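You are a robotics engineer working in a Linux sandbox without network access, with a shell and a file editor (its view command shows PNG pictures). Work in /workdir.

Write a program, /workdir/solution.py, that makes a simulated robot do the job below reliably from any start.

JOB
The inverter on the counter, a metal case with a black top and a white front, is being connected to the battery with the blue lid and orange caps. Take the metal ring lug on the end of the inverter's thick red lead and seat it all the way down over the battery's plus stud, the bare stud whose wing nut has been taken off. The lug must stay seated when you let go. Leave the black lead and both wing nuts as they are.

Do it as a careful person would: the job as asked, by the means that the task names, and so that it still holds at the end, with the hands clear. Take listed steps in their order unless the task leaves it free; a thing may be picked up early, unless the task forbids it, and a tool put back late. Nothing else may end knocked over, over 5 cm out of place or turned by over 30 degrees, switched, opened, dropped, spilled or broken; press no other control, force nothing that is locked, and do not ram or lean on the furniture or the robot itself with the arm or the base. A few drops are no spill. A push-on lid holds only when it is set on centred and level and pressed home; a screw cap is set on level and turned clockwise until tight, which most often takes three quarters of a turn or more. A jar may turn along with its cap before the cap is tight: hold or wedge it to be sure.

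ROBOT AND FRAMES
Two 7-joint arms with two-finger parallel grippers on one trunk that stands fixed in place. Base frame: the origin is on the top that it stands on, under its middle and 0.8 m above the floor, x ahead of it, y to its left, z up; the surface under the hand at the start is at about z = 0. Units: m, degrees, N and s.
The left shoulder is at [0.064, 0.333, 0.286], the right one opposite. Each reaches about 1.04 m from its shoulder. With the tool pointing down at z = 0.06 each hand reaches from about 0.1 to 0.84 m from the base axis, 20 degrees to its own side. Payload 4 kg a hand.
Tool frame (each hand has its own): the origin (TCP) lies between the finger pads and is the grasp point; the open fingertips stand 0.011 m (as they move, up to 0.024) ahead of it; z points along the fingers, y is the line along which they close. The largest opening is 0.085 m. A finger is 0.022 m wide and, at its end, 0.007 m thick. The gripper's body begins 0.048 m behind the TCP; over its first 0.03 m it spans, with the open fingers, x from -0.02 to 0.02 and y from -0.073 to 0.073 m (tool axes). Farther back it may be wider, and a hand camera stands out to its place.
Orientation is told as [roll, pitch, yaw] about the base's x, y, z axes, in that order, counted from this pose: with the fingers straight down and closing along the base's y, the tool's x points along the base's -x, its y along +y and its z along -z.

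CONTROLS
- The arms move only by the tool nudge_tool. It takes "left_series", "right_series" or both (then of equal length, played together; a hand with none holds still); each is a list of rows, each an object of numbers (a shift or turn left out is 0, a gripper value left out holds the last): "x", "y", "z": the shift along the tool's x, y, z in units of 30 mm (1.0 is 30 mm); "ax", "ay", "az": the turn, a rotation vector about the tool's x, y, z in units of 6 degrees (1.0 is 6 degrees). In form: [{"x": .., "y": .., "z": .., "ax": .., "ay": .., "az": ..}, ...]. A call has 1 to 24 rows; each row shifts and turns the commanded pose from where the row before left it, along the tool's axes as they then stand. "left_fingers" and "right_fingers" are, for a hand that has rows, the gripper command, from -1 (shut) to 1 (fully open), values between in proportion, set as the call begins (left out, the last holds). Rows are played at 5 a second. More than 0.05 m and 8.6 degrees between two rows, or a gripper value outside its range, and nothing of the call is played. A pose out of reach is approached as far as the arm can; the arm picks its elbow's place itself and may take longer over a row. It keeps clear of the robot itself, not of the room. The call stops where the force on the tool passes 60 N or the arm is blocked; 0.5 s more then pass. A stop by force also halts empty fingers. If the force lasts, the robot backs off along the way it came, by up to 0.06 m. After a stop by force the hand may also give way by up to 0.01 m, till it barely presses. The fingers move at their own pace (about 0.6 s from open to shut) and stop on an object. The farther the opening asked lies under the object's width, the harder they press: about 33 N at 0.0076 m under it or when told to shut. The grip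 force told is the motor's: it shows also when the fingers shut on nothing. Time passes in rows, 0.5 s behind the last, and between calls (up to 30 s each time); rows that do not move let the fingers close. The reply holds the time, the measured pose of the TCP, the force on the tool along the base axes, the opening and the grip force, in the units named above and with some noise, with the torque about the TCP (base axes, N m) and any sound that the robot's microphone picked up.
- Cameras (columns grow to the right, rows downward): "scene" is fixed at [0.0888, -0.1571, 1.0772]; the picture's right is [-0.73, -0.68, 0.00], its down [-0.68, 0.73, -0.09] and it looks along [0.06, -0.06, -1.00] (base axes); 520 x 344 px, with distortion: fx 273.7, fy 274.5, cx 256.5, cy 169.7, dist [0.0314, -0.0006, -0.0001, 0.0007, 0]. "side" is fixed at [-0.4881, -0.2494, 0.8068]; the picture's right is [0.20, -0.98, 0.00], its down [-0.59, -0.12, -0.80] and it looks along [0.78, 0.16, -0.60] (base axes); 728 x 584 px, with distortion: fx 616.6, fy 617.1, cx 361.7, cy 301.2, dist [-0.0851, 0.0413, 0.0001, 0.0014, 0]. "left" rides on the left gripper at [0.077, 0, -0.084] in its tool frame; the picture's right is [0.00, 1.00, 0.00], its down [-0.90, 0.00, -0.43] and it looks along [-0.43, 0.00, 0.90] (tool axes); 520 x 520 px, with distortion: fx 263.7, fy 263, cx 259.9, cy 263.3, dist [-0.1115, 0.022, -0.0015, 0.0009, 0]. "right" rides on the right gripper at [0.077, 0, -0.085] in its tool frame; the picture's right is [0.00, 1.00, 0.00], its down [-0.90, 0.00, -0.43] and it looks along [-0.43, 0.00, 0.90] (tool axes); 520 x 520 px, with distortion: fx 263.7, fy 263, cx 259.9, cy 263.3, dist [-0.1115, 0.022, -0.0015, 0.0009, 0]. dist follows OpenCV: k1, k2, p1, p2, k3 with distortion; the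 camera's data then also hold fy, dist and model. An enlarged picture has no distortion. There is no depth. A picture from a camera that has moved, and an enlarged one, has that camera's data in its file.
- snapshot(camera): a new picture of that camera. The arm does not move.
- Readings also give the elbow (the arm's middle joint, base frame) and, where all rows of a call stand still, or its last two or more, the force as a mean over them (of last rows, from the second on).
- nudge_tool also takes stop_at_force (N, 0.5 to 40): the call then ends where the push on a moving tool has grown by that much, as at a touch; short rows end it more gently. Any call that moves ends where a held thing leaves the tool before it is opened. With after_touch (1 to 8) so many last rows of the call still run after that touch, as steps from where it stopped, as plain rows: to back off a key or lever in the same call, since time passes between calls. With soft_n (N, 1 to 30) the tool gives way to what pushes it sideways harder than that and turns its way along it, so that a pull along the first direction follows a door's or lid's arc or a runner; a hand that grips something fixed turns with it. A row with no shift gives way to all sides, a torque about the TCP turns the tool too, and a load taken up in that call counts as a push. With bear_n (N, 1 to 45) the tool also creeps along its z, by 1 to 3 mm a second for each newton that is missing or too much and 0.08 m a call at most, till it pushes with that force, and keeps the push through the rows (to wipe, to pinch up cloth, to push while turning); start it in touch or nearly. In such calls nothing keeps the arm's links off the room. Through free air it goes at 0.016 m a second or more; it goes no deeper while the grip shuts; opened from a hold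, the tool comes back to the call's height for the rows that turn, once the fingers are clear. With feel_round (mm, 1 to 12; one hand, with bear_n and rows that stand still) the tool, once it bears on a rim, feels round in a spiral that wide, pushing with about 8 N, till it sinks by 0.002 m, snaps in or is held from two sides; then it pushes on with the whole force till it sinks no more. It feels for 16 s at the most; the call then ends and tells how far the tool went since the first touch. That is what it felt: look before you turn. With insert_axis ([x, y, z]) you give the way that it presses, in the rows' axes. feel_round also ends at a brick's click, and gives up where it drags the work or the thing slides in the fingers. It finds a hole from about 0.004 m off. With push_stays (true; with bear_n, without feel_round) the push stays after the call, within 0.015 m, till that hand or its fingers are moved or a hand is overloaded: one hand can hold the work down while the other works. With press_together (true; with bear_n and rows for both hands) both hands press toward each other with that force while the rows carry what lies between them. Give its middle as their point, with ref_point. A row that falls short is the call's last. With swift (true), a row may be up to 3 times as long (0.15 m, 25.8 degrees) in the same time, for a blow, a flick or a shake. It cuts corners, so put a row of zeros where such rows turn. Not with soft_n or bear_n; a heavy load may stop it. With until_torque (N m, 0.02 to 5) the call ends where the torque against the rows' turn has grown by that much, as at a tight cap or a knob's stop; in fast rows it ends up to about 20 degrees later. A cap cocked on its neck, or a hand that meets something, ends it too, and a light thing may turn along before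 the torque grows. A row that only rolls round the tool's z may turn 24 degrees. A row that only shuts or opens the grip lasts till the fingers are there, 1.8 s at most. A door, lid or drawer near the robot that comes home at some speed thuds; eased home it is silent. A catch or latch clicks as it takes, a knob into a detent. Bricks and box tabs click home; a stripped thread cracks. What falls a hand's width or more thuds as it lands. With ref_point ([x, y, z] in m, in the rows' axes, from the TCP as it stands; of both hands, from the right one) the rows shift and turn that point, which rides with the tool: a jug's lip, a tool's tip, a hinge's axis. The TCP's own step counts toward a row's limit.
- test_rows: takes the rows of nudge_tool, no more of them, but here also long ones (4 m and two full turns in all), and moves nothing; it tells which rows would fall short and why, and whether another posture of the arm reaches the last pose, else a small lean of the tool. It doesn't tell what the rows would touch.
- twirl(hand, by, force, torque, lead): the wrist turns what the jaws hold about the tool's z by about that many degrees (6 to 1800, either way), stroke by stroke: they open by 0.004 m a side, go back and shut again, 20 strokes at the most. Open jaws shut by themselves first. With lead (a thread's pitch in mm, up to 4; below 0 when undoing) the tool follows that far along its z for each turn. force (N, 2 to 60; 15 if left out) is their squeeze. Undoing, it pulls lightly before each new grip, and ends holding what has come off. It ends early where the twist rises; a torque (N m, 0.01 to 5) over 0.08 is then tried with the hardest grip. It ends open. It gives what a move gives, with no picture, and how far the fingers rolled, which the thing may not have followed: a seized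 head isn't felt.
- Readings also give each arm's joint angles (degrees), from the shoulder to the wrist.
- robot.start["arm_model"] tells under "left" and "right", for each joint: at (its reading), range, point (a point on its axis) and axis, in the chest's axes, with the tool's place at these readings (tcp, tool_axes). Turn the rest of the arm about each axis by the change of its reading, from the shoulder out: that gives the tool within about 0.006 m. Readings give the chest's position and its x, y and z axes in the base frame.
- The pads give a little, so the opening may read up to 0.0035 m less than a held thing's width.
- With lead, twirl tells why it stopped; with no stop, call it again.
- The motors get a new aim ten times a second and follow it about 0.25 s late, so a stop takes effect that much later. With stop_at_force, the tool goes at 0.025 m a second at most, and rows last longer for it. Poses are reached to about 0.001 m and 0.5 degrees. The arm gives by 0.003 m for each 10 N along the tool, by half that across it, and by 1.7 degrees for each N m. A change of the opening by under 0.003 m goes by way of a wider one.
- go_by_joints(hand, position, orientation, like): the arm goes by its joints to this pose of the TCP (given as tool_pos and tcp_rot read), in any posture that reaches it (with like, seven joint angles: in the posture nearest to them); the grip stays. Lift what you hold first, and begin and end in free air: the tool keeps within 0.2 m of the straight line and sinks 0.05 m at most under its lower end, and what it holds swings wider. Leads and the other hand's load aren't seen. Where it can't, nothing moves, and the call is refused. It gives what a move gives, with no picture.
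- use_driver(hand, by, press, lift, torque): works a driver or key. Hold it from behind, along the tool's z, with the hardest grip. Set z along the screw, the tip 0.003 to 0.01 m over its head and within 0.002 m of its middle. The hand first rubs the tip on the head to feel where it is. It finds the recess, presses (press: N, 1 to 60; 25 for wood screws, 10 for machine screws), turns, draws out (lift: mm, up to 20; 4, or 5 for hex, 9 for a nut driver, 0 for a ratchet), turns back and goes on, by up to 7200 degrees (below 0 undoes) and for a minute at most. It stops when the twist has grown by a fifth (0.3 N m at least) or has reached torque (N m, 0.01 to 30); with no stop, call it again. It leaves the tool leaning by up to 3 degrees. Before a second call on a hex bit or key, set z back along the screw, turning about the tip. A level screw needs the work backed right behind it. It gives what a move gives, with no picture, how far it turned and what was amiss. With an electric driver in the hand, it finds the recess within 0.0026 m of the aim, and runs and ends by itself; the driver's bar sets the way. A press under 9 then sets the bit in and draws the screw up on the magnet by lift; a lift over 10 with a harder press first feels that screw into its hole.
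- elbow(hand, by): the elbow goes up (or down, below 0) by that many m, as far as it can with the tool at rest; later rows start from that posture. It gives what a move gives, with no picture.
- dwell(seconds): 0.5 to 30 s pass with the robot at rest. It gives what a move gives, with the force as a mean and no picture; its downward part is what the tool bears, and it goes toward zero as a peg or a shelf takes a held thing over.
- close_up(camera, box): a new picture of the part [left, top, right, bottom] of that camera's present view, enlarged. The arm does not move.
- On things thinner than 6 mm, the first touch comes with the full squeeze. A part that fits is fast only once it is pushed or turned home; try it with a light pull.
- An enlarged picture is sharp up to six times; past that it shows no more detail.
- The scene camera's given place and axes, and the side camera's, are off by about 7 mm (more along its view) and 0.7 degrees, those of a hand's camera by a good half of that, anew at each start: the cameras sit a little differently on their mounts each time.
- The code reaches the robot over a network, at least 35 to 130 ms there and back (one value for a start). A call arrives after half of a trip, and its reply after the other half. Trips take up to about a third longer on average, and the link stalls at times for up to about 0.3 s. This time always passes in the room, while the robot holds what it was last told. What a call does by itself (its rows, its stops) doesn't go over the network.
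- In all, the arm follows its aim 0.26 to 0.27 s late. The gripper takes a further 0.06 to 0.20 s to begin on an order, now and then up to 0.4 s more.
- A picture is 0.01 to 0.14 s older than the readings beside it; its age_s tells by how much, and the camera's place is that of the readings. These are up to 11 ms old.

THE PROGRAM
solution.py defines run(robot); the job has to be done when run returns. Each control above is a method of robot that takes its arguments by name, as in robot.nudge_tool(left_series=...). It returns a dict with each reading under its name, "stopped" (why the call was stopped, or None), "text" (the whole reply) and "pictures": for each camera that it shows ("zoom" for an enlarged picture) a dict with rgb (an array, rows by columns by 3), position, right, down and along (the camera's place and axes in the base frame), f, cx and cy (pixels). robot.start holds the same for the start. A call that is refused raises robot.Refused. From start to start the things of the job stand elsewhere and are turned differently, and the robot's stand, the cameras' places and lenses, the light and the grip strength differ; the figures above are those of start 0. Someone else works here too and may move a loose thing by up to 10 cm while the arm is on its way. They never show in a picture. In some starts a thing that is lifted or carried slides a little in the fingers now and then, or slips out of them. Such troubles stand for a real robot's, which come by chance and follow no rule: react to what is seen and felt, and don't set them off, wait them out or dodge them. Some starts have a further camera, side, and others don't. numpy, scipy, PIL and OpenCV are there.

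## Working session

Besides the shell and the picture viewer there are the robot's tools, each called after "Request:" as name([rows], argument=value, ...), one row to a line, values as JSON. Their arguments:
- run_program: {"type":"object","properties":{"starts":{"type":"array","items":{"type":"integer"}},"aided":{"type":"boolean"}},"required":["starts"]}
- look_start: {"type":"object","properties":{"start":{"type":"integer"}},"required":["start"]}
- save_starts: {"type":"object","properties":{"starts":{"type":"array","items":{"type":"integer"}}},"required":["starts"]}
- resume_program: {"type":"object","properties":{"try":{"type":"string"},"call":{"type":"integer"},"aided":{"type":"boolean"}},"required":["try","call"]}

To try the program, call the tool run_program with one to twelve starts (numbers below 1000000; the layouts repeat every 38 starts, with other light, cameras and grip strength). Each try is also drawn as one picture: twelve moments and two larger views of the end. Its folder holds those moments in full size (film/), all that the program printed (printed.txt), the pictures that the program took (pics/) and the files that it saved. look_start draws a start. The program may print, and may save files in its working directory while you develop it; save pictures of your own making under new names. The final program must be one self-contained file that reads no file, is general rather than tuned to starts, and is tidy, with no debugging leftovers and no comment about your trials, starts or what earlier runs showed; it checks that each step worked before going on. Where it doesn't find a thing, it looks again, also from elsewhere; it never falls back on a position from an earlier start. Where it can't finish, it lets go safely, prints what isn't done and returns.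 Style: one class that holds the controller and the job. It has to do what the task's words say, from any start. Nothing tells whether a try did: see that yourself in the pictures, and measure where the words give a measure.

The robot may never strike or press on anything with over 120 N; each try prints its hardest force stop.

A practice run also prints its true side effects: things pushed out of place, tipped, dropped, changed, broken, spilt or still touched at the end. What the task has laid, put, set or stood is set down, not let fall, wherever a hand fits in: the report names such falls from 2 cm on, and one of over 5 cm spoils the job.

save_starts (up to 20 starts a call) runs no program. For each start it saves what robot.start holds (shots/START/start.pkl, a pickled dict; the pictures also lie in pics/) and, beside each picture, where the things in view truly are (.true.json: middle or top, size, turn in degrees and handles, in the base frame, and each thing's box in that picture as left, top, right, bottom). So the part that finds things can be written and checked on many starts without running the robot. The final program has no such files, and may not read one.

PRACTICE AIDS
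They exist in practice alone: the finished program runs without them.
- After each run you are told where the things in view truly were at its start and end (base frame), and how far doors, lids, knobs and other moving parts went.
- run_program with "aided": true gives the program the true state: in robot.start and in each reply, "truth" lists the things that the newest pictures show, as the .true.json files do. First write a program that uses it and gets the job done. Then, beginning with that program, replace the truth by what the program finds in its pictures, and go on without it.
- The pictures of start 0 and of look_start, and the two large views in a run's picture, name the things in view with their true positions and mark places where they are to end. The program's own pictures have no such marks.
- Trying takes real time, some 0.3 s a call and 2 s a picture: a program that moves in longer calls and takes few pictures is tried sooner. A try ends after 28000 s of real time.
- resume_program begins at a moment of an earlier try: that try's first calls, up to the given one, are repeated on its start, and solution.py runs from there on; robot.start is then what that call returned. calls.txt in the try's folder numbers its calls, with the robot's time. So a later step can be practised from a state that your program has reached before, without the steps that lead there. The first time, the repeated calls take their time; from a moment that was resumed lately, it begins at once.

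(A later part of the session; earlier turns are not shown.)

View /tmp/m.png

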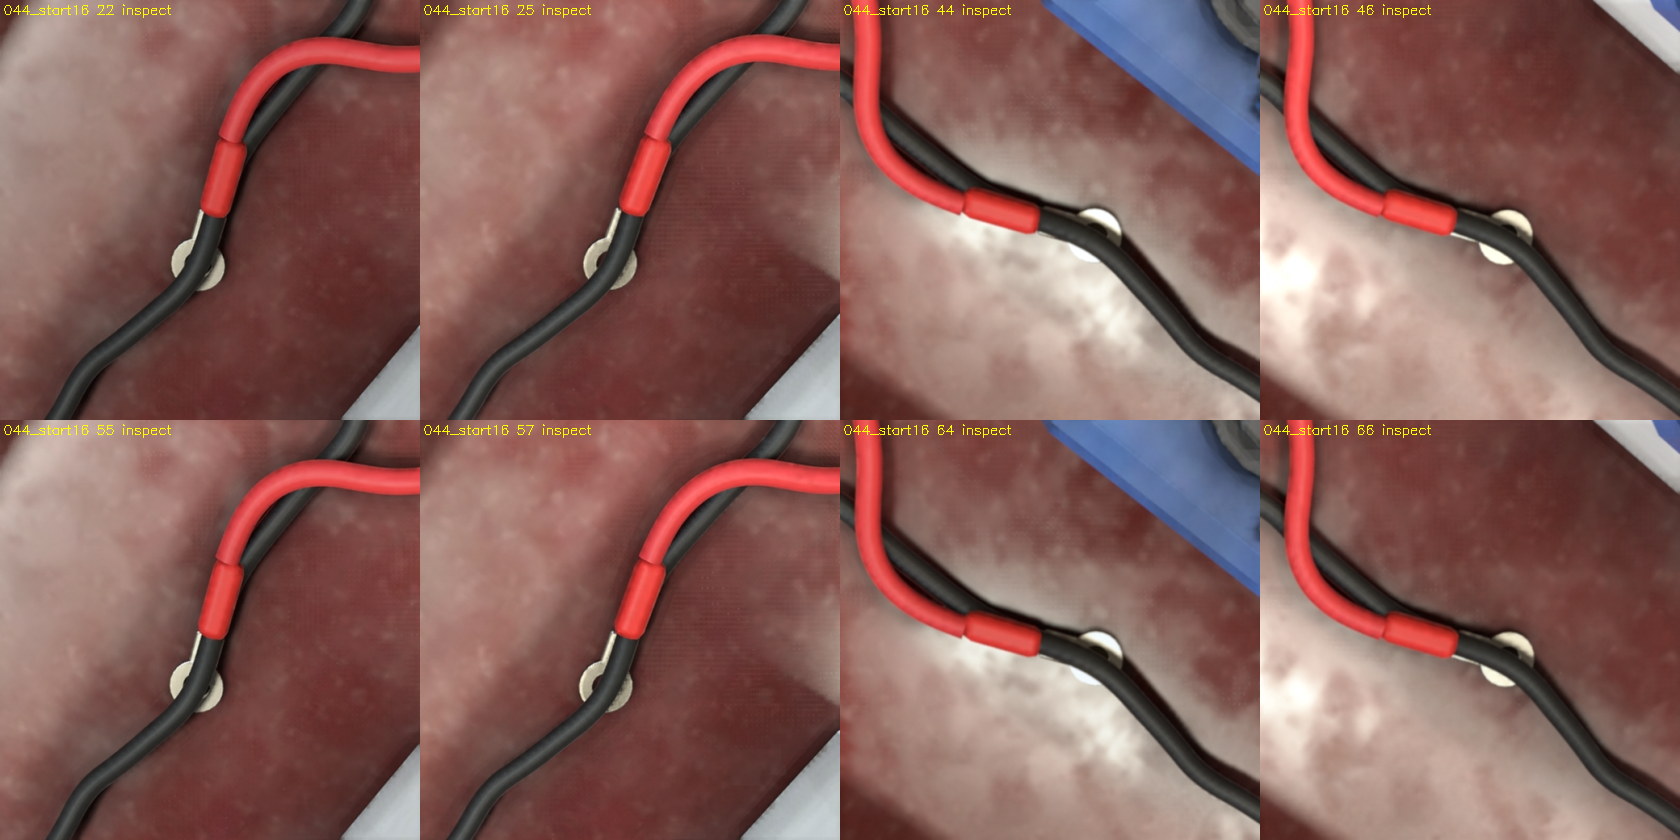

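```bash
cd /workdir; wc -l dev/main.py; sed -n 1,420p dev/main.py
```

```text
994 dev/main.py
"""Seats the ring lug of the inverter's red lead on the battery's plus stud.

A pose is [x, y, z, heading, pitch, roll] in metres and degrees. A hand's heading is the way its
camera stands out and a lug's is the way its ring points; a lug's place is the middle of the ring's
upper face. The battery and the inverter each have a place and a heading only.
"""
import itertools
import re
from types import SimpleNamespace

import cv2
import numpy as np
from scipy.optimize import differential_evolution, least_squares
from scipy.spatial.transform import Rotation

# The robot.
SHOULDER = {"left": np.array([0.06, 0.33, 0.286]), "right": np.array([0.06, -0.33, 0.286])}
OTHER = {"left": "right", "right": "left"}
FINGERS_DOWN = np.diag([1.0, -1.0, -1.0])
FINGERTIP = 0.0235
WRIST = 0.31
HAND_BALLS = np.array(  # x, y, z and radius in the tool frame
    [(x * a, y * b, z, r) for a in (-1, 1) for b in (-1, 1) for x, y, z, r in (
        (0.007, 0.015, 0.019, 0.005), (0.005, 0.020, -0.005, 0.008), (0.009, 0.035, -0.030, 0.011),
        (0.009, 0.045, -0.050, 0.012), (0.009, 0.054, -0.070, 0.012), (0.009, 0.035, -0.090, 0.022))]
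    + [(0.085, 0, -0.098, 0.019), (0.060, 0, -0.110, 0.018), (-0.038, 0, -0.102, 0.025)]
    + [(0.058, y, -0.153, 0.021) for y in (-0.03, 0, 0.03)]
    + [(0, 0, -z, 0.04 if z < 0.2 else 0.048) for z in np.arange(0.11, 0.34, 0.03)])

# The things of the job, each in its own frame.
LID_TOP, CAP_TOP, POST_TOP, STUD_TOP, INVERTER_TOP = 0.203, 0.223, 0.2165, 0.234, 0.149
CAPS = [(u, v) for u in (-0.015, 0.04, 0.095) for v in (-0.042, 0.042)]
PLUS, MINUS = (-0.098, -0.05), (-0.098, 0.05)
BATTERY = SimpleNamespace(half=(0.136, 0.086), middle=0, push_height=0.203, lift=0)
INVERTER = SimpleNamespace(half=(0.136, 0.157), middle=0.029, push_height=0.126, lift=0.4)
TIP_RADIUS = 0.0035
LEAD_EXIT, LEAD_BEND = (0.165, -0.12, 0.04), (0.165, -0.22)
LEAD_LENGTH = 0.435
RING_RADIUS, HOLE_RADIUS, RING_THICKNESS = 0.0095, 0.00475, 0.003
SLEEVE = np.array([-0.0325, 0, 0.0022])
SLEEVE_RADIUS = 0.0052

# Heights of the TCP, the slack wanted in the lead, and how far a thing may be eased to get it.
TRAVEL, SURVEY = 0.31, 0.42
SLACK, MAX_SHIFT, MAX_TURN = 0.025, 0.044, 20
MAX_PULL, MAX_PUSH = 26, 53
ATTEMPTS = 5


class Setback(Exception):
    """A step did not work; the job is taken up again from what is then seen."""


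class LugJob:
    def __init__(self, robot):
        self.robot = robot
        self.state = robot.start
        self.heading, self.mount, self.mount_error = {}, {}, {}
        for hand in SHOULDER:
            place = np.array(self.state[hand + "_tool_pos"])
            twist = self.state[hand + "_joint angles"][6] * self.state["arm_model"][hand]["axis"][6][2]
            self.heading[hand] = self.azimuth(hand, place) + twist
            axes, camera = self.tool_axes(self.pose(hand)), self.state["pictures"][hand]
            self.mount[hand] = axes.T @ (camera["position"] - place), axes.T @ self.camera_axes(camera)
        self.battery = self.inverter = self.stud = self.hand = None
        self.eased = {"battery": np.zeros(3), "inverter": np.zeros(3)}
        self.trail = []
        self.threaded = self.snapped = False

    # ---------------------------------------------------------------- geometry

    @staticmethod
    def wrap(angle):
        return (angle + 180) % 360 - 180

    @staticmethod
    def ramp(value, zero, one):
        return np.clip((value - zero) / (one - zero), 0, 1)

    @staticmethod
    def direction(angle):
        return np.array([np.cos(np.radians(angle)), np.sin(np.radians(angle)), 0])

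    @staticmethod
    def bearing(vector):
        return np.degrees(np.arctan2(vector[..., 1], vector[..., 0]))

    @staticmethod
    def axes(pose):
        return Rotation.from_euler("ZYX", np.asarray(pose)[..., 3:], degrees=True).as_matrix()

    def tool_axes(self, pose):
        return self.axes(pose) @ FINGERS_DOWN

    def as_pose(self, place, axes, near):
        """The pose with these axes, its heading taken within half a turn of `near`."""
        heading, pitch, roll = Rotation.from_matrix(axes).as_euler("ZYX", degrees=True)
        return np.array([*place, near + self.wrap(heading - near), pitch, roll])

    def point_on(self, thing, u, v, z=0.0):
        return np.array([thing[0], thing[1], z]) + u * self.direction(thing[2]) + v * self.direction(thing[2] + 90)

    def azimuth(self, hand, place):
        return self.bearing(place[..., :3] - SHOULDER[hand])

    def wrist(self, pose):
        return pose[..., :3] + WRIST * self.axes(pose)[..., 2]

    def upright(self, hand, place, z, twist):
        """Fingers down over a place, the wrist turned by `twist` from the middle of its range."""
        return np.array([place[0], place[1], z, self.azimuth(hand, place) + twist, 0, 0])

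    # ---------------------------------------------------------------- moving

    def call(self, control, **arguments):
        """Uses a control, and listens for the ring snapping home or popping off."""
        reply = getattr(self.robot, control)(**arguments)
        for sound in re.findall(r"\b(snap|pop)\b", reply["text"]):
            self.snapped = sound == "snap"
        return reply

    def pose(self, hand):
        turned = Rotation.from_euler("xyz", self.state[hand + "_tcp_rot"], degrees=True).as_matrix()
        pose = self.as_pose(self.state[hand + "_tool_pos"], turned @ np.diag([-1, -1, 1]), self.heading[hand])
        self.heading[hand] = pose[3]
        return pose

    def rows(self, start, goal, step):
        change = abs(goal - start)
        count = int(max(np.linalg.norm(change[:3]) / step, change[3:].sum() / 7.5)) + 1
        poses = np.linspace(start, goal, count + 1)
        back = self.tool_axes(poses).transpose(0, 2, 1)
        shifts = np.einsum("nij,nj->ni", back[:-1], np.diff(poses[:, :3], axis=0)) / 0.03
        turns = Rotation.from_matrix(back[:-1] @ self.tool_axes(poses[1:])).as_rotvec(degrees=True) / 6
        return [dict(zip(("x", "y", "z", "ax", "ay", "az"), row)) for row in np.hstack([shifts, turns]).tolist()]

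    def play(self, hand, rows, **options):
        """Plays rows and tells whether they were stopped."""
        for first in range(0, len(rows), 22):
            self.state = self.call("nudge_tool", **{hand + "_series": rows[first:first + 22]}, **options)
            self.pose(hand)
            if self.state["stopped"]:
                return True
        return False

    def move(self, hand, goal, step=0.035, within=0.003, **options):
        """A straight move through free air, repeated from the measured pose till it is there."""
        for _ in range(6):
            if self.play(hand, self.rows(self.pose(hand), goal, step) + [{}], **options):
                raise Setback(f"the {hand} hand was stopped: {self.state['stopped']}")
            error = self.pose(hand) - goal
            if np.linalg.norm(error[:3]) < within and abs(error[3:]).max() < 1.5:
                return
        if np.linalg.norm(error[:3]) > 0.01 or abs(error[3:]).max() > 5:
            raise Setback(f"the {hand} hand does not reach its pose")

    def tow(self, hand, goal, within=0.003):
        """A move with the lug in the hand, which goes on through the lead's tugs unless they last."""
        for _ in range(8):
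            if not self.play(hand, self.rows(self.pose(hand), goal, 0.005) + [{}], stop_at_force=10):
                return self.move(hand, goal, 0.005, within)
            self.note("tug", [self.pose(hand), self.state[hand + "_ft_force"]], 0)
            if np.linalg.norm(self.state[hand + "_ft_force"]) > MAX_PULL:
                break
        raise Setback("the lead holds the lug back")

    def shifted(self, hand, shift):
        return self.pose(hand) + np.r_[shift, 0, 0, 0]

    def feel(self, hand, goal, force, step=0.002):
        """Goes slowly towards the goal and tells whether it met something."""
        return self.play(hand, self.rows(self.pose(hand), goal, step), stop_at_force=force)

    def sink(self, hand, goal, force, step=0.002):
        """Sinks to the goal in short steps that each steer back over it; tells whether it met something."""
        free = self.state[hand + "_ft_force"][2]
        for _ in range(int((self.pose(hand)[2] - goal[2]) / step) + 3):
            height = self.pose(hand)[2]
            if height < goal[2] + 0.0007:
                break
            if self.feel(hand, np.r_[goal[:2], max(goal[2], height - step), goal[3:]], force, 0.001) \
                    or self.state[hand + "_ft_force"][2] > free + force + 2:
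                return True
        return False

    def grip(self, hand, gap):
        self.play(hand, [{}] * 4, **{hand + "_fingers": gap / 0.0425 - 1})

    def holding(self, hand):
        return 0.006 < self.state[hand + "_finger_gap"] < 0.015 and self.state[hand + "_finger_force"] > 5

    def travel(self, hand, goal):
        """Up out of the work, across and down."""
        start = self.pose(hand)
        if start[2] < TRAVEL - 0.03:
            self.move(hand, self.shifted(hand, [0, 0, TRAVEL - 0.02 - start[2]]))
        if goal[2] < TRAVEL - 0.03:
            self.move(hand, np.r_[goal[:2], TRAVEL - 0.02, goal[3:]])
        self.move(hand, goal)

    def make_room(self, hand, places):
        """Parks the other hand in front of its shoulder, swung aside as far as these places need."""
        idle = OTHER[hand]
        side = np.sign(SHOULDER[idle][1])

        def room(spot):
            return min(np.linalg.norm(spot[:2] - place[:2]) for place in places)

        if room(self.pose(idle)) < 0.3 or abs(self.pose(idle)[1] - SHOULDER[idle][1]) > 0.33 or self.pose(idle)[2] < 0.4 \
                or self.pose(idle)[1] * side < 0.3:
            spots = [SHOULDER[idle] + 0.3 * self.direction(side * angle) for angle in range(0, 106, 15)]
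            spot = max(spots, key=lambda spot: min(room(spot), 0.3))
            self.travel(idle, self.upright(idle, spot, SURVEY + 0.02, 0))

    def hover(self, place, z, hand=None):
        """Brings a hand, the best placed one unless told, upright over a place."""
        hand = hand or min(SHOULDER, key=lambda h: abs(np.linalg.norm((place - SHOULDER[h])[:2]) - 0.3))
        self.make_room(hand, [place])
        offset = (place - SHOULDER[hand]) * [1, 1, 0]
        reach = np.linalg.norm(offset)
        spot = SHOULDER[hand] + offset / reach * np.clip(reach, 0.17, np.sqrt(0.715 ** 2 - (z + 0.024) ** 2))
        twist = 0 if reach > 0.25 else 90 * np.sign(self.pose(hand)[3] - self.azimuth(hand, self.pose(hand)))
        self.travel(hand, self.upright(hand, spot, z, twist))
        return hand

    # ---------------------------------------------------------------- pictures

    @staticmethod
    def camera_axes(picture):
        return np.array([picture["right"], picture["down"], picture["along"]], float).T

    def view(self, picture, hand=None):
        """A picture with its camera, corrected for what is known of the mount's error."""
        error = self.mount_error.get(hand, np.zeros(6))
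        axes = self.camera_axes(picture)
        u, _, vt = np.linalg.svd(axes)
        return SimpleNamespace(
            rgb=np.float32(picture["rgb"]), on_hand=hand is not None, place=picture["position"] + axes @ error[:3],
            axes=u @ vt @ Rotation.from_rotvec(error[3:], degrees=True).as_matrix(),
            focal=np.array([picture["f"], picture.get("fy", picture["f"])]),
            centre=np.array([picture["cx"], picture["cy"]]), dist=picture.get("dist", np.zeros(5)))

    @staticmethod
    def project(view, points):
        local = (points - view.place) @ view.axes
        x, y = np.moveaxis(np.clip(local[..., :2] / np.maximum(local[..., 2:], 1e-6), -1.6, 1.6), -1, 0)
        k1, k2, p1, p2, k3 = view.dist
        r2 = x * x + y * y
        radial = 1 + r2 * (k1 + r2 * (k2 + r2 * k3))
        bent = [x * radial + 2 * p1 * x * y + p2 * (r2 + 2 * x * x), y * radial + p1 * (r2 + 2 * y * y) + 2 * p2 * x * y]
        return np.stack(bent, -1) * view.focal + view.centre

    def sample(self, view, image, points):
        """What an image of this view holds at a two-dimensional array of points."""
        return cv2.remap(image, np.float32(self.project(view, points)), None, cv2.INTER_LINEAR,
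                         borderMode=cv2.BORDER_REPLICATE)

    def in_sight(self, view, points):
        pixels, local = self.project(view, points), (points - view.place) @ view.axes
        inside = ((pixels >= 0) & (pixels <= np.array(view.rgb.shape[1::-1]) - 1)).all(-1)
        return inside & (local[..., 1] < 0.14 * local[..., 2]) if view.on_hand else inside

    def look(self, hand, target=None, radius=None):
        """A picture from a hand: the whole view, or enlarged to this radius round a target."""
        if target is None:
            return self.view(self.call("snapshot", camera=hand)["pictures"][hand], hand)
        pose, (offset, turn) = self.pose(hand), self.mount[hand]
        camera = self.view(self.robot.start["pictures"][hand])
        camera.place, camera.axes = pose[:3] + self.tool_axes(pose) @ offset, self.tool_axes(pose) @ turn
        size = np.array(camera.rgb.shape[1::-1])
        half = np.clip(camera.focal[0] * radius / ((target - camera.place) @ camera.axes[:, 2]), 40, size.min() / 2)
        middle = np.clip(self.project(camera, target), half, size - half)
        box = np.r_[middle - half, middle + half].astype(int).tolist()
        return self.view(self.call("close_up", camera=hand, box=box)["pictures"]["zoom"], hand)

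    @staticmethod
    def grid(half, cell):
        return np.meshgrid(*(np.arange(-round(h / cell), round(h / cell) + 1) * cell for h in np.broadcast_to(half, 2)))

    def colours(self, rgb, level):
        r, g, b = np.moveaxis(rgb + 4, -1, 0)
        red, warm, hue = (r - g) / (r + g), (r - b) / (r + b), (g - b) / np.maximum(r - b, 1)
        neutral, bright = self.ramp(abs(red), 0.14, 0.06) * self.ramp(abs(warm), 0.25, 0.15), (r + g + b) / 3 / level
        return dict(blue=self.ramp(-warm, 0.06, 0.18) * self.ramp(b / g, 1.08, 1.2),
                    orange=self.ramp(warm, 0.14, 0.28) * self.ramp(hue, 0.18, 0.3) * self.ramp(hue, 0.8, 0.65),
                    brass=self.ramp(warm, 0.15, 0.3) * self.ramp(hue, 0.4, 0.55),
                    dark=neutral * self.ramp(bright, 1.6, 1.2), white=neutral * self.ramp(bright, 1.4, 1.9))

    def match(self, views, pattern, size, centre, half, cell, headings):
        """The best place and heading, and its score, of a pattern of colours in a level plane."""
        x, y = self.grid(np.add(half, size), cell)
        plane = np.stack([x, y, 0 * x], -1) + centre
        seen = [self.in_sight(view, plane) for view in views]
        colours = [self.colours(self.sample(view, view.rgb, plane), np.median(view.rgb.mean(2))) for view in views]
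        maps = {name: np.float32(sum(c[name] * s for c, s in zip(colours, seen)) / np.maximum(sum(seen), 1))
                for name in colours[0]}
        x, y = self.grid(size, cell)
        found = []
        for heading in headings:
            cos, sin, _ = self.direction(heading)
            scores = sum(cv2.matchTemplate(maps[name], np.float32(weights), cv2.TM_CCORR)
                         for name, weights in pattern(cos * x + sin * y, cos * y - sin * x).items())
            _, score, _, (column, row) = cv2.minMaxLoc(scores)
            found.append((np.r_[plane[row + len(x) // 2, column + len(x) // 2, :2], heading], score))
        return max(found, key=lambda f: f[1])

    @staticmethod
    def battery_pattern(u, v):
        caps = np.min([np.hypot(u - a, v - b) for a, b in CAPS], 0) < 0.0165
        lid = (abs(u) < 0.13) & (abs(v) < 0.085) & ~caps
        rim = (abs(u) < 0.15) & (abs(v) < 0.105) & ~lid & ~caps
        caps, lid, rim = (part / part.sum() for part in (caps, lid, rim))
        return dict(blue=0.5 * lid - 0.25 * rim, orange=0.5 * (caps - lid))

    @staticmethod
    def inverter_pattern(u, v):
        case = (abs(u) < 0.136) & (abs(v) < 0.157)
        rim = (abs(u) < 0.166) & (abs(v) < 0.187) & ~case
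        top, front, rim = (part / part.sum() for part in (case & (u > -0.107), case & (u <= -0.107), rim))
        return dict(dark=0.7 * (top - rim) - 0.2 * front, white=0.3 * (front - top) - 0.2 * rim)

    @staticmethod
    def fit(score, start, spread, rounds=70):
        """The pose within `spread` of `start` that scores best, and its score."""
        bounds = np.stack([np.subtract(start, spread), np.add(start, spread)], 1)
        best = differential_evolution(lambda poses: -score(poses.T), bounds, x0=start, popsize=25, maxiter=rounds,
                                      tol=0, seed=0, polish=False, vectorized=True, updating="deferred")
        return best.x, -best.fun

    def placed(self, poses, points):
        return poses[:, None, :3] + np.einsum("nij,pj->npi", self.axes(poses), points)

    def lug_likeness(self, view, poses):
        """How well each pose shows a red sleeve that ends in a bare neck and ring, from 0 to 1."""
        if not hasattr(view, "features"):
            r, g, _ = np.moveaxis(view.rgb + 6, -1, 0)
            view.features = np.float32(np.dstack([(r - g) / np.median(r), (r - g) / (r + g), np.log(g)]))
        along, turn = np.linspace(-0.044, -0.021, 6), np.radians(np.linspace(-135, 135, 10))
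        circle = np.stack([np.cos(turn), np.sin(turn), 0 * turn], 1)
        parts = [[(u, v, SLEEVE[2]) for u in along for v in (-0.003, 0.003)],
                 [(u, 0.0085, SLEEVE[2]) for u in along], [(u, -0.0085, SLEEVE[2]) for u in along],
                 [(u, v, 0) for u in (-0.008, -0.0115, -0.015) for v in (-0.0025, 0.0025)],
                 0.0071 * circle, 0.0025 * circle[::2], 0.0125 * circle]
        values = self.sample(view, view.features, self.placed(poses, np.vstack(parts)))
        sleeve, left, right, neck, ring, hole, outside = (
            part.mean(1).T for part in np.split(values, np.cumsum([len(p) for p in parts[:-1]]), axis=1))
        scale = np.maximum(sleeve[0], 0.3)
        ridge, end = (sleeve[0] - np.maximum(left[0], right[0])) / scale, (sleeve[0] - neck[0]) / scale
        bare, shine = np.minimum(hole[1], outside[1]) - ring[1], ring[2] - np.maximum(hole[2], outside[2])

        def soft(value, scale):
            return np.tanh(np.maximum(value, 0) / scale)

        return soft(ridge, 0.4) * soft(end - 0.2, 0.5) * soft(sleeve[0] - 0.25, 0.5) * (
            0.25 + 0.35 * soft(bare, 0.1) + 0.4 * soft(shine, 0.4))

    @staticmethod
    def circle(count):
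        turn = (np.arange(count) + 0.5) * 2 * np.pi / count
        return np.stack([np.cos(turn), np.sin(turn), 0 * turn], 1)

    def edge_step(self, view, poses, edge, normal, probes):
        """The step in colour across each point of an edge, from 0 to 1."""
        steps = []
        for probe in probes:
            inner, outer = (self.sample(view, view.rgb, self.placed(poses, edge + side * probe * normal))
                            for side in (-1, 1))
            steps.append(np.linalg.norm(inner - outer, axis=2))
        return np.mean([step / (step + 25) for step in steps], 0)

    def mottle(self, view, poses, points):
        """How unevenly a face is coloured, from 0 to 1."""
        face = self.sample(view, view.rgb, self.placed(poses, points))
        spread = np.linalg.norm(face - face.mean(1, keepdims=True), axis=2)
        return (spread / (spread + 60)).mean(1)

    def ring_outline(self, view, poses, probes, width=1.0):
        """How well the picture's edges follow the ring's, from 0 to 1, over this width of it."""
        circle = self.circle(36)
        outer = circle[(circle[:, 0] > -0.75) & (2 * RING_RADIUS * abs(circle[:, 1]) < width)]
        edge, normal = np.vstack([HOLE_RADIUS * circle, RING_RADIUS * outer]), np.vstack([-circle, outer])
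        upper, lower = (self.edge_step(view, poses, edge - [0, 0, z], normal, probes) for z in (0, RING_THICKNESS))
        sight = np.einsum("nij,ni->nj", self.axes(poses), view.place - poses[:, :3])
        wall = self.ramp(RING_THICKNESS * (sight @ normal.T) / abs(sight[:, 2:]), min(probes), 2 * min(probes))
        return (upper + 0.5 * (lower - 0.3) * wall).mean(1) - 0.5 * self.mottle(view, poses, edge - 0.001 * normal)

    def stud_outline(self, view, places):
        """How well each place shows the stud's round tip on its brass shank, from 0 to 1."""
        poses, circle = np.c_[places, np.tile([STUD_TOP, 0, 0, 0], (len(places), 1))], self.circle(30)
        tip = self.edge_step(view, poses, TIP_RADIUS * circle, circle, (0.00015, 0.0004, 0.0008)).mean(1)
        shank = self.placed(poses, np.vstack([0.003 * circle[::3] - [0, 0, z] for z in (0.005, 0.012)]))
        brass = self.colours(self.sample(view, view.rgb, shank), 1)["brass"].mean(1)
        return (tip - 0.7 * self.mottle(view, poses, 0.75 * TIP_RADIUS * circle)) * self.ramp(brass, -0.1, 0.25)

    # ---------------------------------------------------------------- finding the things

    def locate(self, name, pattern, size, z, known=None):
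        """Finds a large thing in the wide views, then measures it from straight above."""
        views = None if known is not None else [
            self.view(self.call("snapshot", camera="scene")["pictures"]["scene"]), *map(self.look, SHOULDER)]
        for spot in ([0.35, -0.15, 0], [0.35, 0.15, 0], [0.3, -0.45, 0], [0.3, 0.3, 0], [0.5, 0, 0]):
            if views:
                known, _ = self.match(views, pattern, size, [0.55, 0, z], (0.45, 0.8), 0.008, range(0, 360, 6))
            hand = self.hover(np.r_[known[:2], z], SURVEY)
            above = [self.look(hand)]
            known, _ = self.match(above, pattern, size, [*known[:2], z], 0.12, 0.005, range(0, 360, 4))
            known, score = self.match(above, pattern, size, [*known[:2], z], 0.012, 0.0015,
                                      known[2] + np.arange(-5, 5, 0.5))
            self.note(name, known, score)
            if score > 0.45:
                return known
            views = (views or []) + [self.look(self.hover(np.array(spot), SURVEY))]
        raise Setback(f"the {name} was not found")

    def find_battery(self):
        self.battery = self.locate("battery", self.battery_pattern, 0.19, CAP_TOP - 0.008, self.battery)
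        self.stud = self.point_on(self.battery, *PLUS, STUD_TOP)

    def find_inverter(self):
        self.inverter = self.locate("inverter", self.inverter_pattern, 0.26, INVERTER_TOP, self.inverter)
```

```bash
cd /workdir; sed -n 420,720p dev/main.py
```

```text
        self.inverter = self.locate("inverter", self.inverter_pattern, 0.26, INVERTER_TOP, self.inverter)

    def spot_stud(self, view, near, half, needed=False):
        """The middle of the stud's tip, or None if no stud shows there."""
        places = np.stack(self.grid(half, 0.0006), -1).reshape(-1, 2) + near[:2]
        place = places[self.stud_outline(view, places).argmax()]
        place, score = self.fit(lambda places: self.stud_outline(view, places), place, 0.001, 20)
        self.note("stud", place, score)
        if score < 0.35 and needed:
            raise Setback("the plus stud is not where it was")
        return np.r_[place, STUD_TOP] if score > 0.35 else None

    def calibrate(self, hand):
        """Looks at the stud from all round, which tells its place and how the camera sits."""
        self.make_room(hand, [self.stud])
        self.grip(hand, 0.06)
        if hand in self.mount_error:
            self.hover(self.stud, TRAVEL - 0.02, hand)
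            self.stud = self.spot_stud(self.look(hand, self.stud, 0.03), self.stud, 0.018, True)
            return
        sightings = []
        for twist, z, back in ((-110, 0.29, 0.02), (-110, 0.38, 0), (0, 0.29, 0.06), (0, 0.29, 0),
                               (110, 0.38, 0), (110, 0.29, 0.02)):
            pose = self.upright(hand, self.stud, z, twist)
            pose[:3] -= back * self.direction(pose[3])
            if self.strain(hand, pose[None])[0] < 1:
                self.travel(hand, pose)
                view = self.look(hand, self.stud, 0.03)
                tip = self.spot_stud(view, self.stud, 0.018)
                if tip is not None:
                    sightings.append((view.place, view.axes, (tip - view.place) @ view.axes))
        if len(sightings) < 4:
            raise Setback("the plus stud was not seen from enough sides")

        def misfit(unknown):
            turn, misses = Rotation.from_rotvec(unknown[3:6], degrees=True), []
            for place, axes, ray in sightings:
                origin, way = place + axes @ unknown[:3], axes @ turn.apply(ray)
                misses += list((origin + way * (STUD_TOP - origin[2]) / way[2])[:2] - unknown[6:])
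            return np.r_[np.array(misses) / 0.00015, unknown[:3] / 0.003, unknown[3:6] / 0.3]

        best = least_squares(misfit, np.r_[np.zeros(6), self.stud[:2]], x_scale=[0.003] * 3 + [0.3] * 3 + [0.003] * 2)
        self.note("mount", best.x, best.fun)
        if abs(best.fun[:-6]).max() > 6:
            raise Setback("the views of the plus stud disagree")
        self.mount_error[hand], self.stud = best.x[:6], np.r_[best.x[6:], STUD_TOP]

    def lug_candidates(self, view, z):
        """Poses at this height that look like the lug, the likeliest first."""
        x, y = self.grid(0.25, 0.002)
        plane = np.stack([x, y, 0 * x], -1) + [*view.place[:2], z + SLEEVE[2]]
        red = self.sample(view, view.rgb[..., 0] - view.rgb[..., 1], plane)
        ridge = cv2.morphologyEx(red, cv2.MORPH_TOPHAT, cv2.getStructuringElement(cv2.MORPH_ELLIPSE, (11, 11)))
        ridge *= self.in_sight(view, plane) & (self.lead_needed(plane) < LEAD_LENGTH + 0.06)
        sleeves = plane.reshape(-1, 3)[np.argsort(-ridge, axis=None)[:1500]]
        poses = [np.c_[sleeves - self.axes([0, 0, 0, heading, 0, 0]) @ SLEEVE, np.tile([heading, 0, 0], (len(sleeves), 1))]
                 for heading in range(0, 360, 10)]
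        scores = np.concatenate([self.lug_likeness(view, batch) for batch in poses])
        poses, found = np.vstack(poses), []
        while scores.max() > 0.15 and len(found) < 3:
            found.append((poses[scores.argmax()], scores.max()))
            scores[np.linalg.norm(poses[:, :3] - found[-1][0][:3], axis=1) < 0.025] = 0
        return found

    def fit_lug(self, views, start, spread):
        def score(poses):
            return np.mean([self.lug_likeness(view, poses) + self.ring_outline(view, poses, [0.0007])
                            for view in views], 0) / 2 - 0.02 * ((poses[:, 4:] / 15) ** 2).sum(1)

        return self.fit(score, start, spread)

    def find_lug(self):
        """Searches the counter beside the inverter, then farther off and on top of the things."""
        side = np.sign((self.battery[:2] - self.inverter[:2]) @ self.direction(self.inverter[2] + 90)[:2])
        spots = [self.point_on(self.inverter, u, side * v) for u, v in (
            (-0.16, 0.24), (0.02, 0.25), (-0.18, 0.12), (-0.14, 0.36), (0.16, 0.28))]
        spots += [self.point_on(self.battery, 0, 0), self.point_on(self.inverter, 0, side * 0.08)]
        tried = []
        for spot in spots:
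            hand = self.hover(spot, TRAVEL + 0.03)
            self.grip(hand, 0.085)
            wide = self.look(hand)
            found = [(pose, score) for z in (0.003, INVERTER_TOP + 0.003, LID_TOP + 0.008)
                     for pose, score in self.lug_candidates(wide, z) if abs(self.floor(pose[:3]) - z) < 0.03]
            self.note("candidates", found, 0)
            for pose, _ in sorted(found, key=lambda f: -f[1])[:2]:
                if all(np.linalg.norm(pose[:3] - other[:3]) > 0.02 for other in tried):
                    lug, score = self.inspect(pose)
                    self.note("lug", lug, score)
                    if score > 0.42:
                        return lug
                    tried.append(pose)
        raise Setback("the red lug was not found")

    def inspect(self, guess, hand=None):
        """Measures a likely lug in two enlarged pictures taken side by side."""
        middle = guess[:3] + self.axes(guess) @ SLEEVE / 2
        hand = self.hover(middle, max(TRAVEL, guess[2] + 0.14), hand)
        above, views = self.pose(hand), []
        for side in (-1, 1):
            self.move(hand, above + np.r_[side * 0.035 * self.direction(above[3] + 90), 0, 0, 0])
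            views.append(self.look(hand, middle, 0.07))
        lug, _ = self.fit(lambda poses: np.mean([self.lug_likeness(view, poses) for view in views], 0),
                          guess + [0, 0, 0.008, 0, 0, 0], [0.015, 0.015, 0.016, 25, 1, 1])
        return self.fit_lug(views, lug, [0.003, 0.003, 0.008, 10, 25, 25])

    # ---------------------------------------------------------------- planning

    def obstacles(self):
        """Upright blocks with rounded corners: place and heading, half sizes, rounding and top."""
        def block(thing, u, v, *rest):
            return (np.r_[self.point_on(thing, u, v)[:2], thing[2]], *rest)

        return [block(self.inverter, -0.004, 0, (0.14, 0.157), 0, INVERTER_TOP + 0.003),
                block(self.inverter, 0.165, -0.08, (0.03, 0.04), 0, 0.115),
                block(self.battery, 0, 0, (0.136, 0.086), 0, LID_TOP),
                block(self.battery, 0.04, 0, (0.055, 0.042), 0.0165, CAP_TOP),
                block(self.battery, *MINUS, (0, 0), 0.02, 0.24),
                (np.zeros(3), (0, 0), 0.06, 0.11), (np.zeros(3), (0, 0), 0.02, 1)] + [
                    (shoulder * [1, 1, 0], (0, 0), 0.048, 0.34) for shoulder in SHOULDER.values()]

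    def floor(self, place):
        """The height of what a thing at this place lies on."""
        return max([top for top, gap in self.gaps(place) if gap < 0.003], default=0)

    def gaps(self, points):
        for thing, half, rounding, top in self.obstacles():
            local = (points - self.point_on(thing, 0, 0)) @ self.axes([0, 0, 0, thing[2], 0, 0])
            yield top, np.linalg.norm(np.maximum(abs(local[..., :2]) - half, 0), axis=-1) - rounding

    def clearance(self, poses):
        """How far the hand keeps from the room at each pose; its fingertips may rest on a top."""
        balls = self.placed(poses, HAND_BALLS[:, :3] @ FINGERS_DOWN)
        lift = np.where(HAND_BALLS[:, 2] > 0, 0.02, 0)
        gaps = [np.hypot(np.maximum(gap, 0), np.maximum(balls[..., 2] + lift - top, 0))
                for top, gap in self.gaps(balls)]
        return (np.min(gaps, 0) - HAND_BALLS[:, 3]).min(1)

    def strain(self, hand, poses):
        """How near each pose is to the ends of the arm's and the wrist's range; 1 is at an end."""
        wrist = self.wrist(poses)
        stretch, twist = np.linalg.norm(wrist - SHOULDER[hand], axis=1), poses[:, 3] - self.azimuth(hand, wrist)
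        return np.max([0 * twist, (0.3 - stretch) / 0.05, (stretch - 0.68) / 0.05, (abs(twist) - 130) / 68], 0)

    def lead_needed(self, places):
        return np.linalg.norm(places - self.point_on(self.inverter, *LEAD_EXIT), axis=-1)

    def relative(self, pose, lug):
        """The lug's pose as seen from a hand's."""
        return self.as_pose((lug[:3] - pose[:3]) @ self.axes(pose), self.axes(pose).T @ self.axes(lug), 0)

    def holding_pose(self, lug, hold, near):
        """The hand's pose that puts the held lug at the pose `lug`; `hold` is the lug in the hand."""
        axes = self.axes(lug) @ self.axes(hold).T
        return self.as_pose(lug[:3] - axes @ hold[:3], axes, near)

    def route(self, grasp, hold, heading, turn):
        """Poses from the grasp up, over to where the lead is slack, and on to just short of the stud."""
        exit_point = self.point_on(self.inverter, *LEAD_EXIT)
        way = (self.stud - exit_point) * [1, 1, 0]
        short = self.holding_pose(np.r_[self.stud + [0, 0, 0.012] - 0.05 * self.direction(heading + turn),
                                        heading + turn, 0, 0], hold, grasp[3] + turn)
        slack = short + [0, 0, 0.016, 0, 0, 0]
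        slack[:3] -= way * max(0, 1 - 0.33 / np.linalg.norm(way))
        free, top = grasp + [0, 0, 0.03, 0, 0, 0], np.r_[grasp[:2], slack[2], grasp[3:]]
        for _ in range(12):
            if self.lead_needed(top[:3] - [0, 0, 0.02]) > LEAD_LENGTH - 0.105:
                top[:2] += 0.08 * (self.point_on(self.inverter, *LEAD_BEND) - top[:3])[:2]
        return np.array([grasp, free, top, slack, short])

    def grasps(self, lug, hands):
        """Ways to pick the lug up and bring it to the stud, the easiest first."""
        sleeve = lug[:3] + self.axes(lug) @ SLEEVE
        exit_point = self.point_on(self.inverter, *LEAD_EXIT)
        run = self.bearing(self.stud - exit_point)
        wound = self.wrap(lug[3] - self.bearing(sleeve - exit_point)) + self.wrap(self.bearing(sleeve - exit_point) - run)
        spare = LEAD_LENGTH - self.lead_needed(self.stud - [0, 0, 0.015])
        bends = [bend for bend in (0, -15, 15, -30, 30, -45, 45, -60, 60) if abs(bend) < 16 + 750 * max(spare, 0)]
        natural = np.clip(wound / 4, min(bends) / 2, max(bends) / 2)
        shapes = []
        for flip, skew, pitch, roll in itertools.product(
                (0, 180), (0, -15, 15, -30, 30, -45, 45), (0, -10, 10, -20, 20, -30, 30), (0, -6, 6, -12, 12)):
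            grasp = np.r_[0, 0, 0, lug[3] + skew + flip, pitch, roll]
            tips = self.axes(grasp)
            sink = FINGERTIP - (SLEEVE_RADIUS - 0.011 * abs(tips[2, 0]) - 0.012 * abs(tips[2, 1])) / tips[2, 2]
            middle = np.array([np.clip(0.00025 * pitch, -0.006, 0.006), 0, 0])
            middle[2] = -sink - middle[0] * tips[2, 0] / tips[2, 2]
            grasp[:3] = sleeve - tips @ middle
            cost = (skew / 25) ** 2 + (pitch / 17) ** 2 + (roll / 5) ** 2 + flip / 180 * (2 + max(pitch, 0) / 6)
            shapes.append((cost, grasp, lug[3] + skew, skew))
        room = self.clearance(np.array([shape[1] for shape in shapes]))
        hands = [hand for hand in hands if self.strain(hand, self.upright(hand, self.stud, 0.38, 0)[None])[0] < 1]
        plans = []
        for (cost, grasp, heading, skew), gap in sorted(zip(shapes, room), key=lambda s: s[0][0]):
            if gap < 0.004 or (len(plans) > 30 and cost > sorted(plan.cost for plan in plans)[30]):
                continue
            held = np.r_[sleeve, heading, 0, 0]
            held[:3] -= self.axes(held) @ SLEEVE
            hold = self.relative(grasp, held)
            for hand, way in itertools.product(hands, (0, -360)):
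                start = grasp.copy()
                centred = self.azimuth(hand, self.wrist(grasp))
                start[3] = centred + (grasp[3] - centred) % 360 + way
                if self.strain(hand, start[None])[0] > 1:
                    continue
                options = []
                for bend, loop in itertools.product(bends, (0, -360, 360)):
                    turn = bend + loop - wound - skew
                    if abs(turn) < 270:
                        route = self.route(start, hold, heading, turn)
                        poses = np.vstack([np.linspace(a, b, 6) for a, b in zip(route, route[1:])])
                        strain = self.strain(hand, poses).max()
                        if strain < 1:
                            strain = max(strain, self.strain(hand, route[-1:] + [0, 0, 0, 0, 10, 0])[0])
                            options.append((cost + ((bend - natural) / 40) ** 2 + abs(loop) / 150 + strain ** 2, turn, poses))
                if options:
                    total, turn, poses = min(options, key=lambda option: option[0])
                    gap = self.clearance(poses).min()
                    if gap > 0.004:
                        plans.append(SimpleNamespace(cost=total + 4 * self.ramp(gap, 0.022, 0.004) ** 2, hand=hand, gap=gap,
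                                                     grasp=start, hold=hold, heading=heading, turn=turn, skew=skew))
        return sorted(plans, key=lambda plan: plan.cost)

    def can_follow(self, hand, poses):
        """Asks the robot whether the hand could pass through these poses."""
        poses, rows = [self.pose(hand), *poses], []
        for start, goal in zip(poses, poses[1:]):
            parts = np.linspace(start, goal, int(abs(goal - start)[3] / 60) + 2)
            for a, b in zip(parts, parts[1:]):
                back = self.tool_axes(a).T
                turn = Rotation.from_matrix(back @ self.tool_axes(b)).as_rotvec(degrees=True) / 6
                rows.append(dict(zip(("x", "y", "z", "ax", "ay", "az"), [*(back @ (b - a)[:3] / 0.03).tolist(), *turn.tolist()])))
        reply = self.call("test_rows", **{hand + "_series": rows})
        if reply.get(hand + " hand would fall short"): self.note("test", reply["text"], 0)
        return not reply.get(hand + " hand would fall short")

    # ---------------------------------------------------------------- the job

    def plan_grasp(self, lug):
        """Chooses a hand, measures the lug with that hand's camera and picks a grasp that the arm can follow."""
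        for hand in dict.fromkeys(plan.hand for plan in self.grasps(lug, SHOULDER)):
            self.calibrate(hand)
            lug, score = self.inspect(lug, hand)
            self.note("lug", lug, score)
            if score < 0.4:
                raise Setback("the lug is no longer where it was")
            self.make_room(hand, [lug, self.stud, (lug[:3] + self.stud) / 2])
            for plan in self.grasps(lug, [hand])[:20]:
                route = self.route(plan.grasp, plan.hold, plan.heading, plan.turn)
                if self.can_follow(hand, [route[2], route[1], *route]):
                    self.note("plan", vars(plan), 0)
                    return plan, lug
        raise Setback("there is no room to grasp the lug")

    def pick_up(self, plan, lug):
        """Grasps the lug by its sleeve, moving up towards the ring where the lead is in the way."""
        hand = plan.hand
        self.travel(hand, self.route(plan.grasp, plan.hold, plan.heading, plan.turn)[2])
        self.grip(hand, 0.022 + 0.025 * np.tan(np.radians(abs(plan.skew))))
        self.move(hand, plan.grasp + [0, 0, 0.06, 0, 0, 0], stop_at_force=12)
        view = self.look(hand, lug[:3] + self.axes(lug) @ SLEEVE / 2, 0.045)
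        seen, _ = self.fit(lambda poses: self.lug_likeness(view, poses), lug, [0.012, 0.012, 0.0002, 15, 1, 1])
        seen, score = self.fit_lug([view], seen, [0.003, 0.003, 0.0005, 8, 8, 15])
        self.note("close lug", seen, score)
        if score < 0.35:
            raise Setback("the lug is no longer where it was")
        sleeve = seen[:3] + self.axes(seen) @ SLEEVE
        plan.grasp[:2] += (sleeve - lug[:3] - self.axes(lug) @ SLEEVE)[:2]
        for ahead in (0, 0.006, 0.011):
            grasp = plan.grasp + np.r_[ahead * self.direction(seen[3]), 0, 0, 0]
            self.move(hand, grasp + [0, 0, 0.05, 0, 0, 0], within=0.001)
            self.sink(hand, grasp + [0, 0, 0.008, 0, 0, 0], 3, 0.014)
            if self.pose(hand)[2] < grasp[2] + 0.011 and self.feel(hand, grasp - [0, 0, 0.007, 0, 0, 0], 4):
                self.play(hand, self.rows(self.pose(hand), self.shifted(hand, [0, 0, 0.0005]), 1))
            self.note("landed", [ahead, self.pose(hand) - grasp], 0)
            if self.pose(hand)[2] < grasp[2] + 0.0015:
                break
        if self.pose(hand)[2] > grasp[2] + 0.005:
            raise Setback("the fingers do not get down beside the lug's sleeve")
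        self.grip(hand, 0)
        self.note("grasped", [self.pose(hand), self.state[hand + "_finger_gap"], self.state[hand + "_finger_force"]], 0)
        if not self.holding(hand):
            raise Setback("the fingers did not close on the lug's sleeve")
        plan.grasp = self.pose(hand)
        self.trail = [plan.grasp]
        across = self.axes(plan.grasp)[:, 1]
        held = np.r_[sleeve - across * ((sleeve - plan.grasp[:3]) @ across), plan.heading, seen[4], 0]
        held[:3] -= self.axes(held) @ SLEEVE
        plan.hold = plan.first_hold = self.relative(plan.grasp, held)

    def carry(self, plan):
        for pose in self.route(plan.grasp, plan.hold, plan.heading, plan.turn)[1:]:
            self.tow(plan.hand, pose)
            self.trail.append(pose)
            self.note("carry", [self.pose(plan.hand), self.state[plan.hand + "_ft_force"]], 0)
            if not self.holding(plan.hand):
                raise Setback("the lug slipped out of the fingers")

    def held_lug(self, hand, hold, place=None, within=None, otherwise=None):
        """Measures how the lug has slid and turned in the hand; touch may have told the ring's `place` in part."""
        pose = self.pose(hand)
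```

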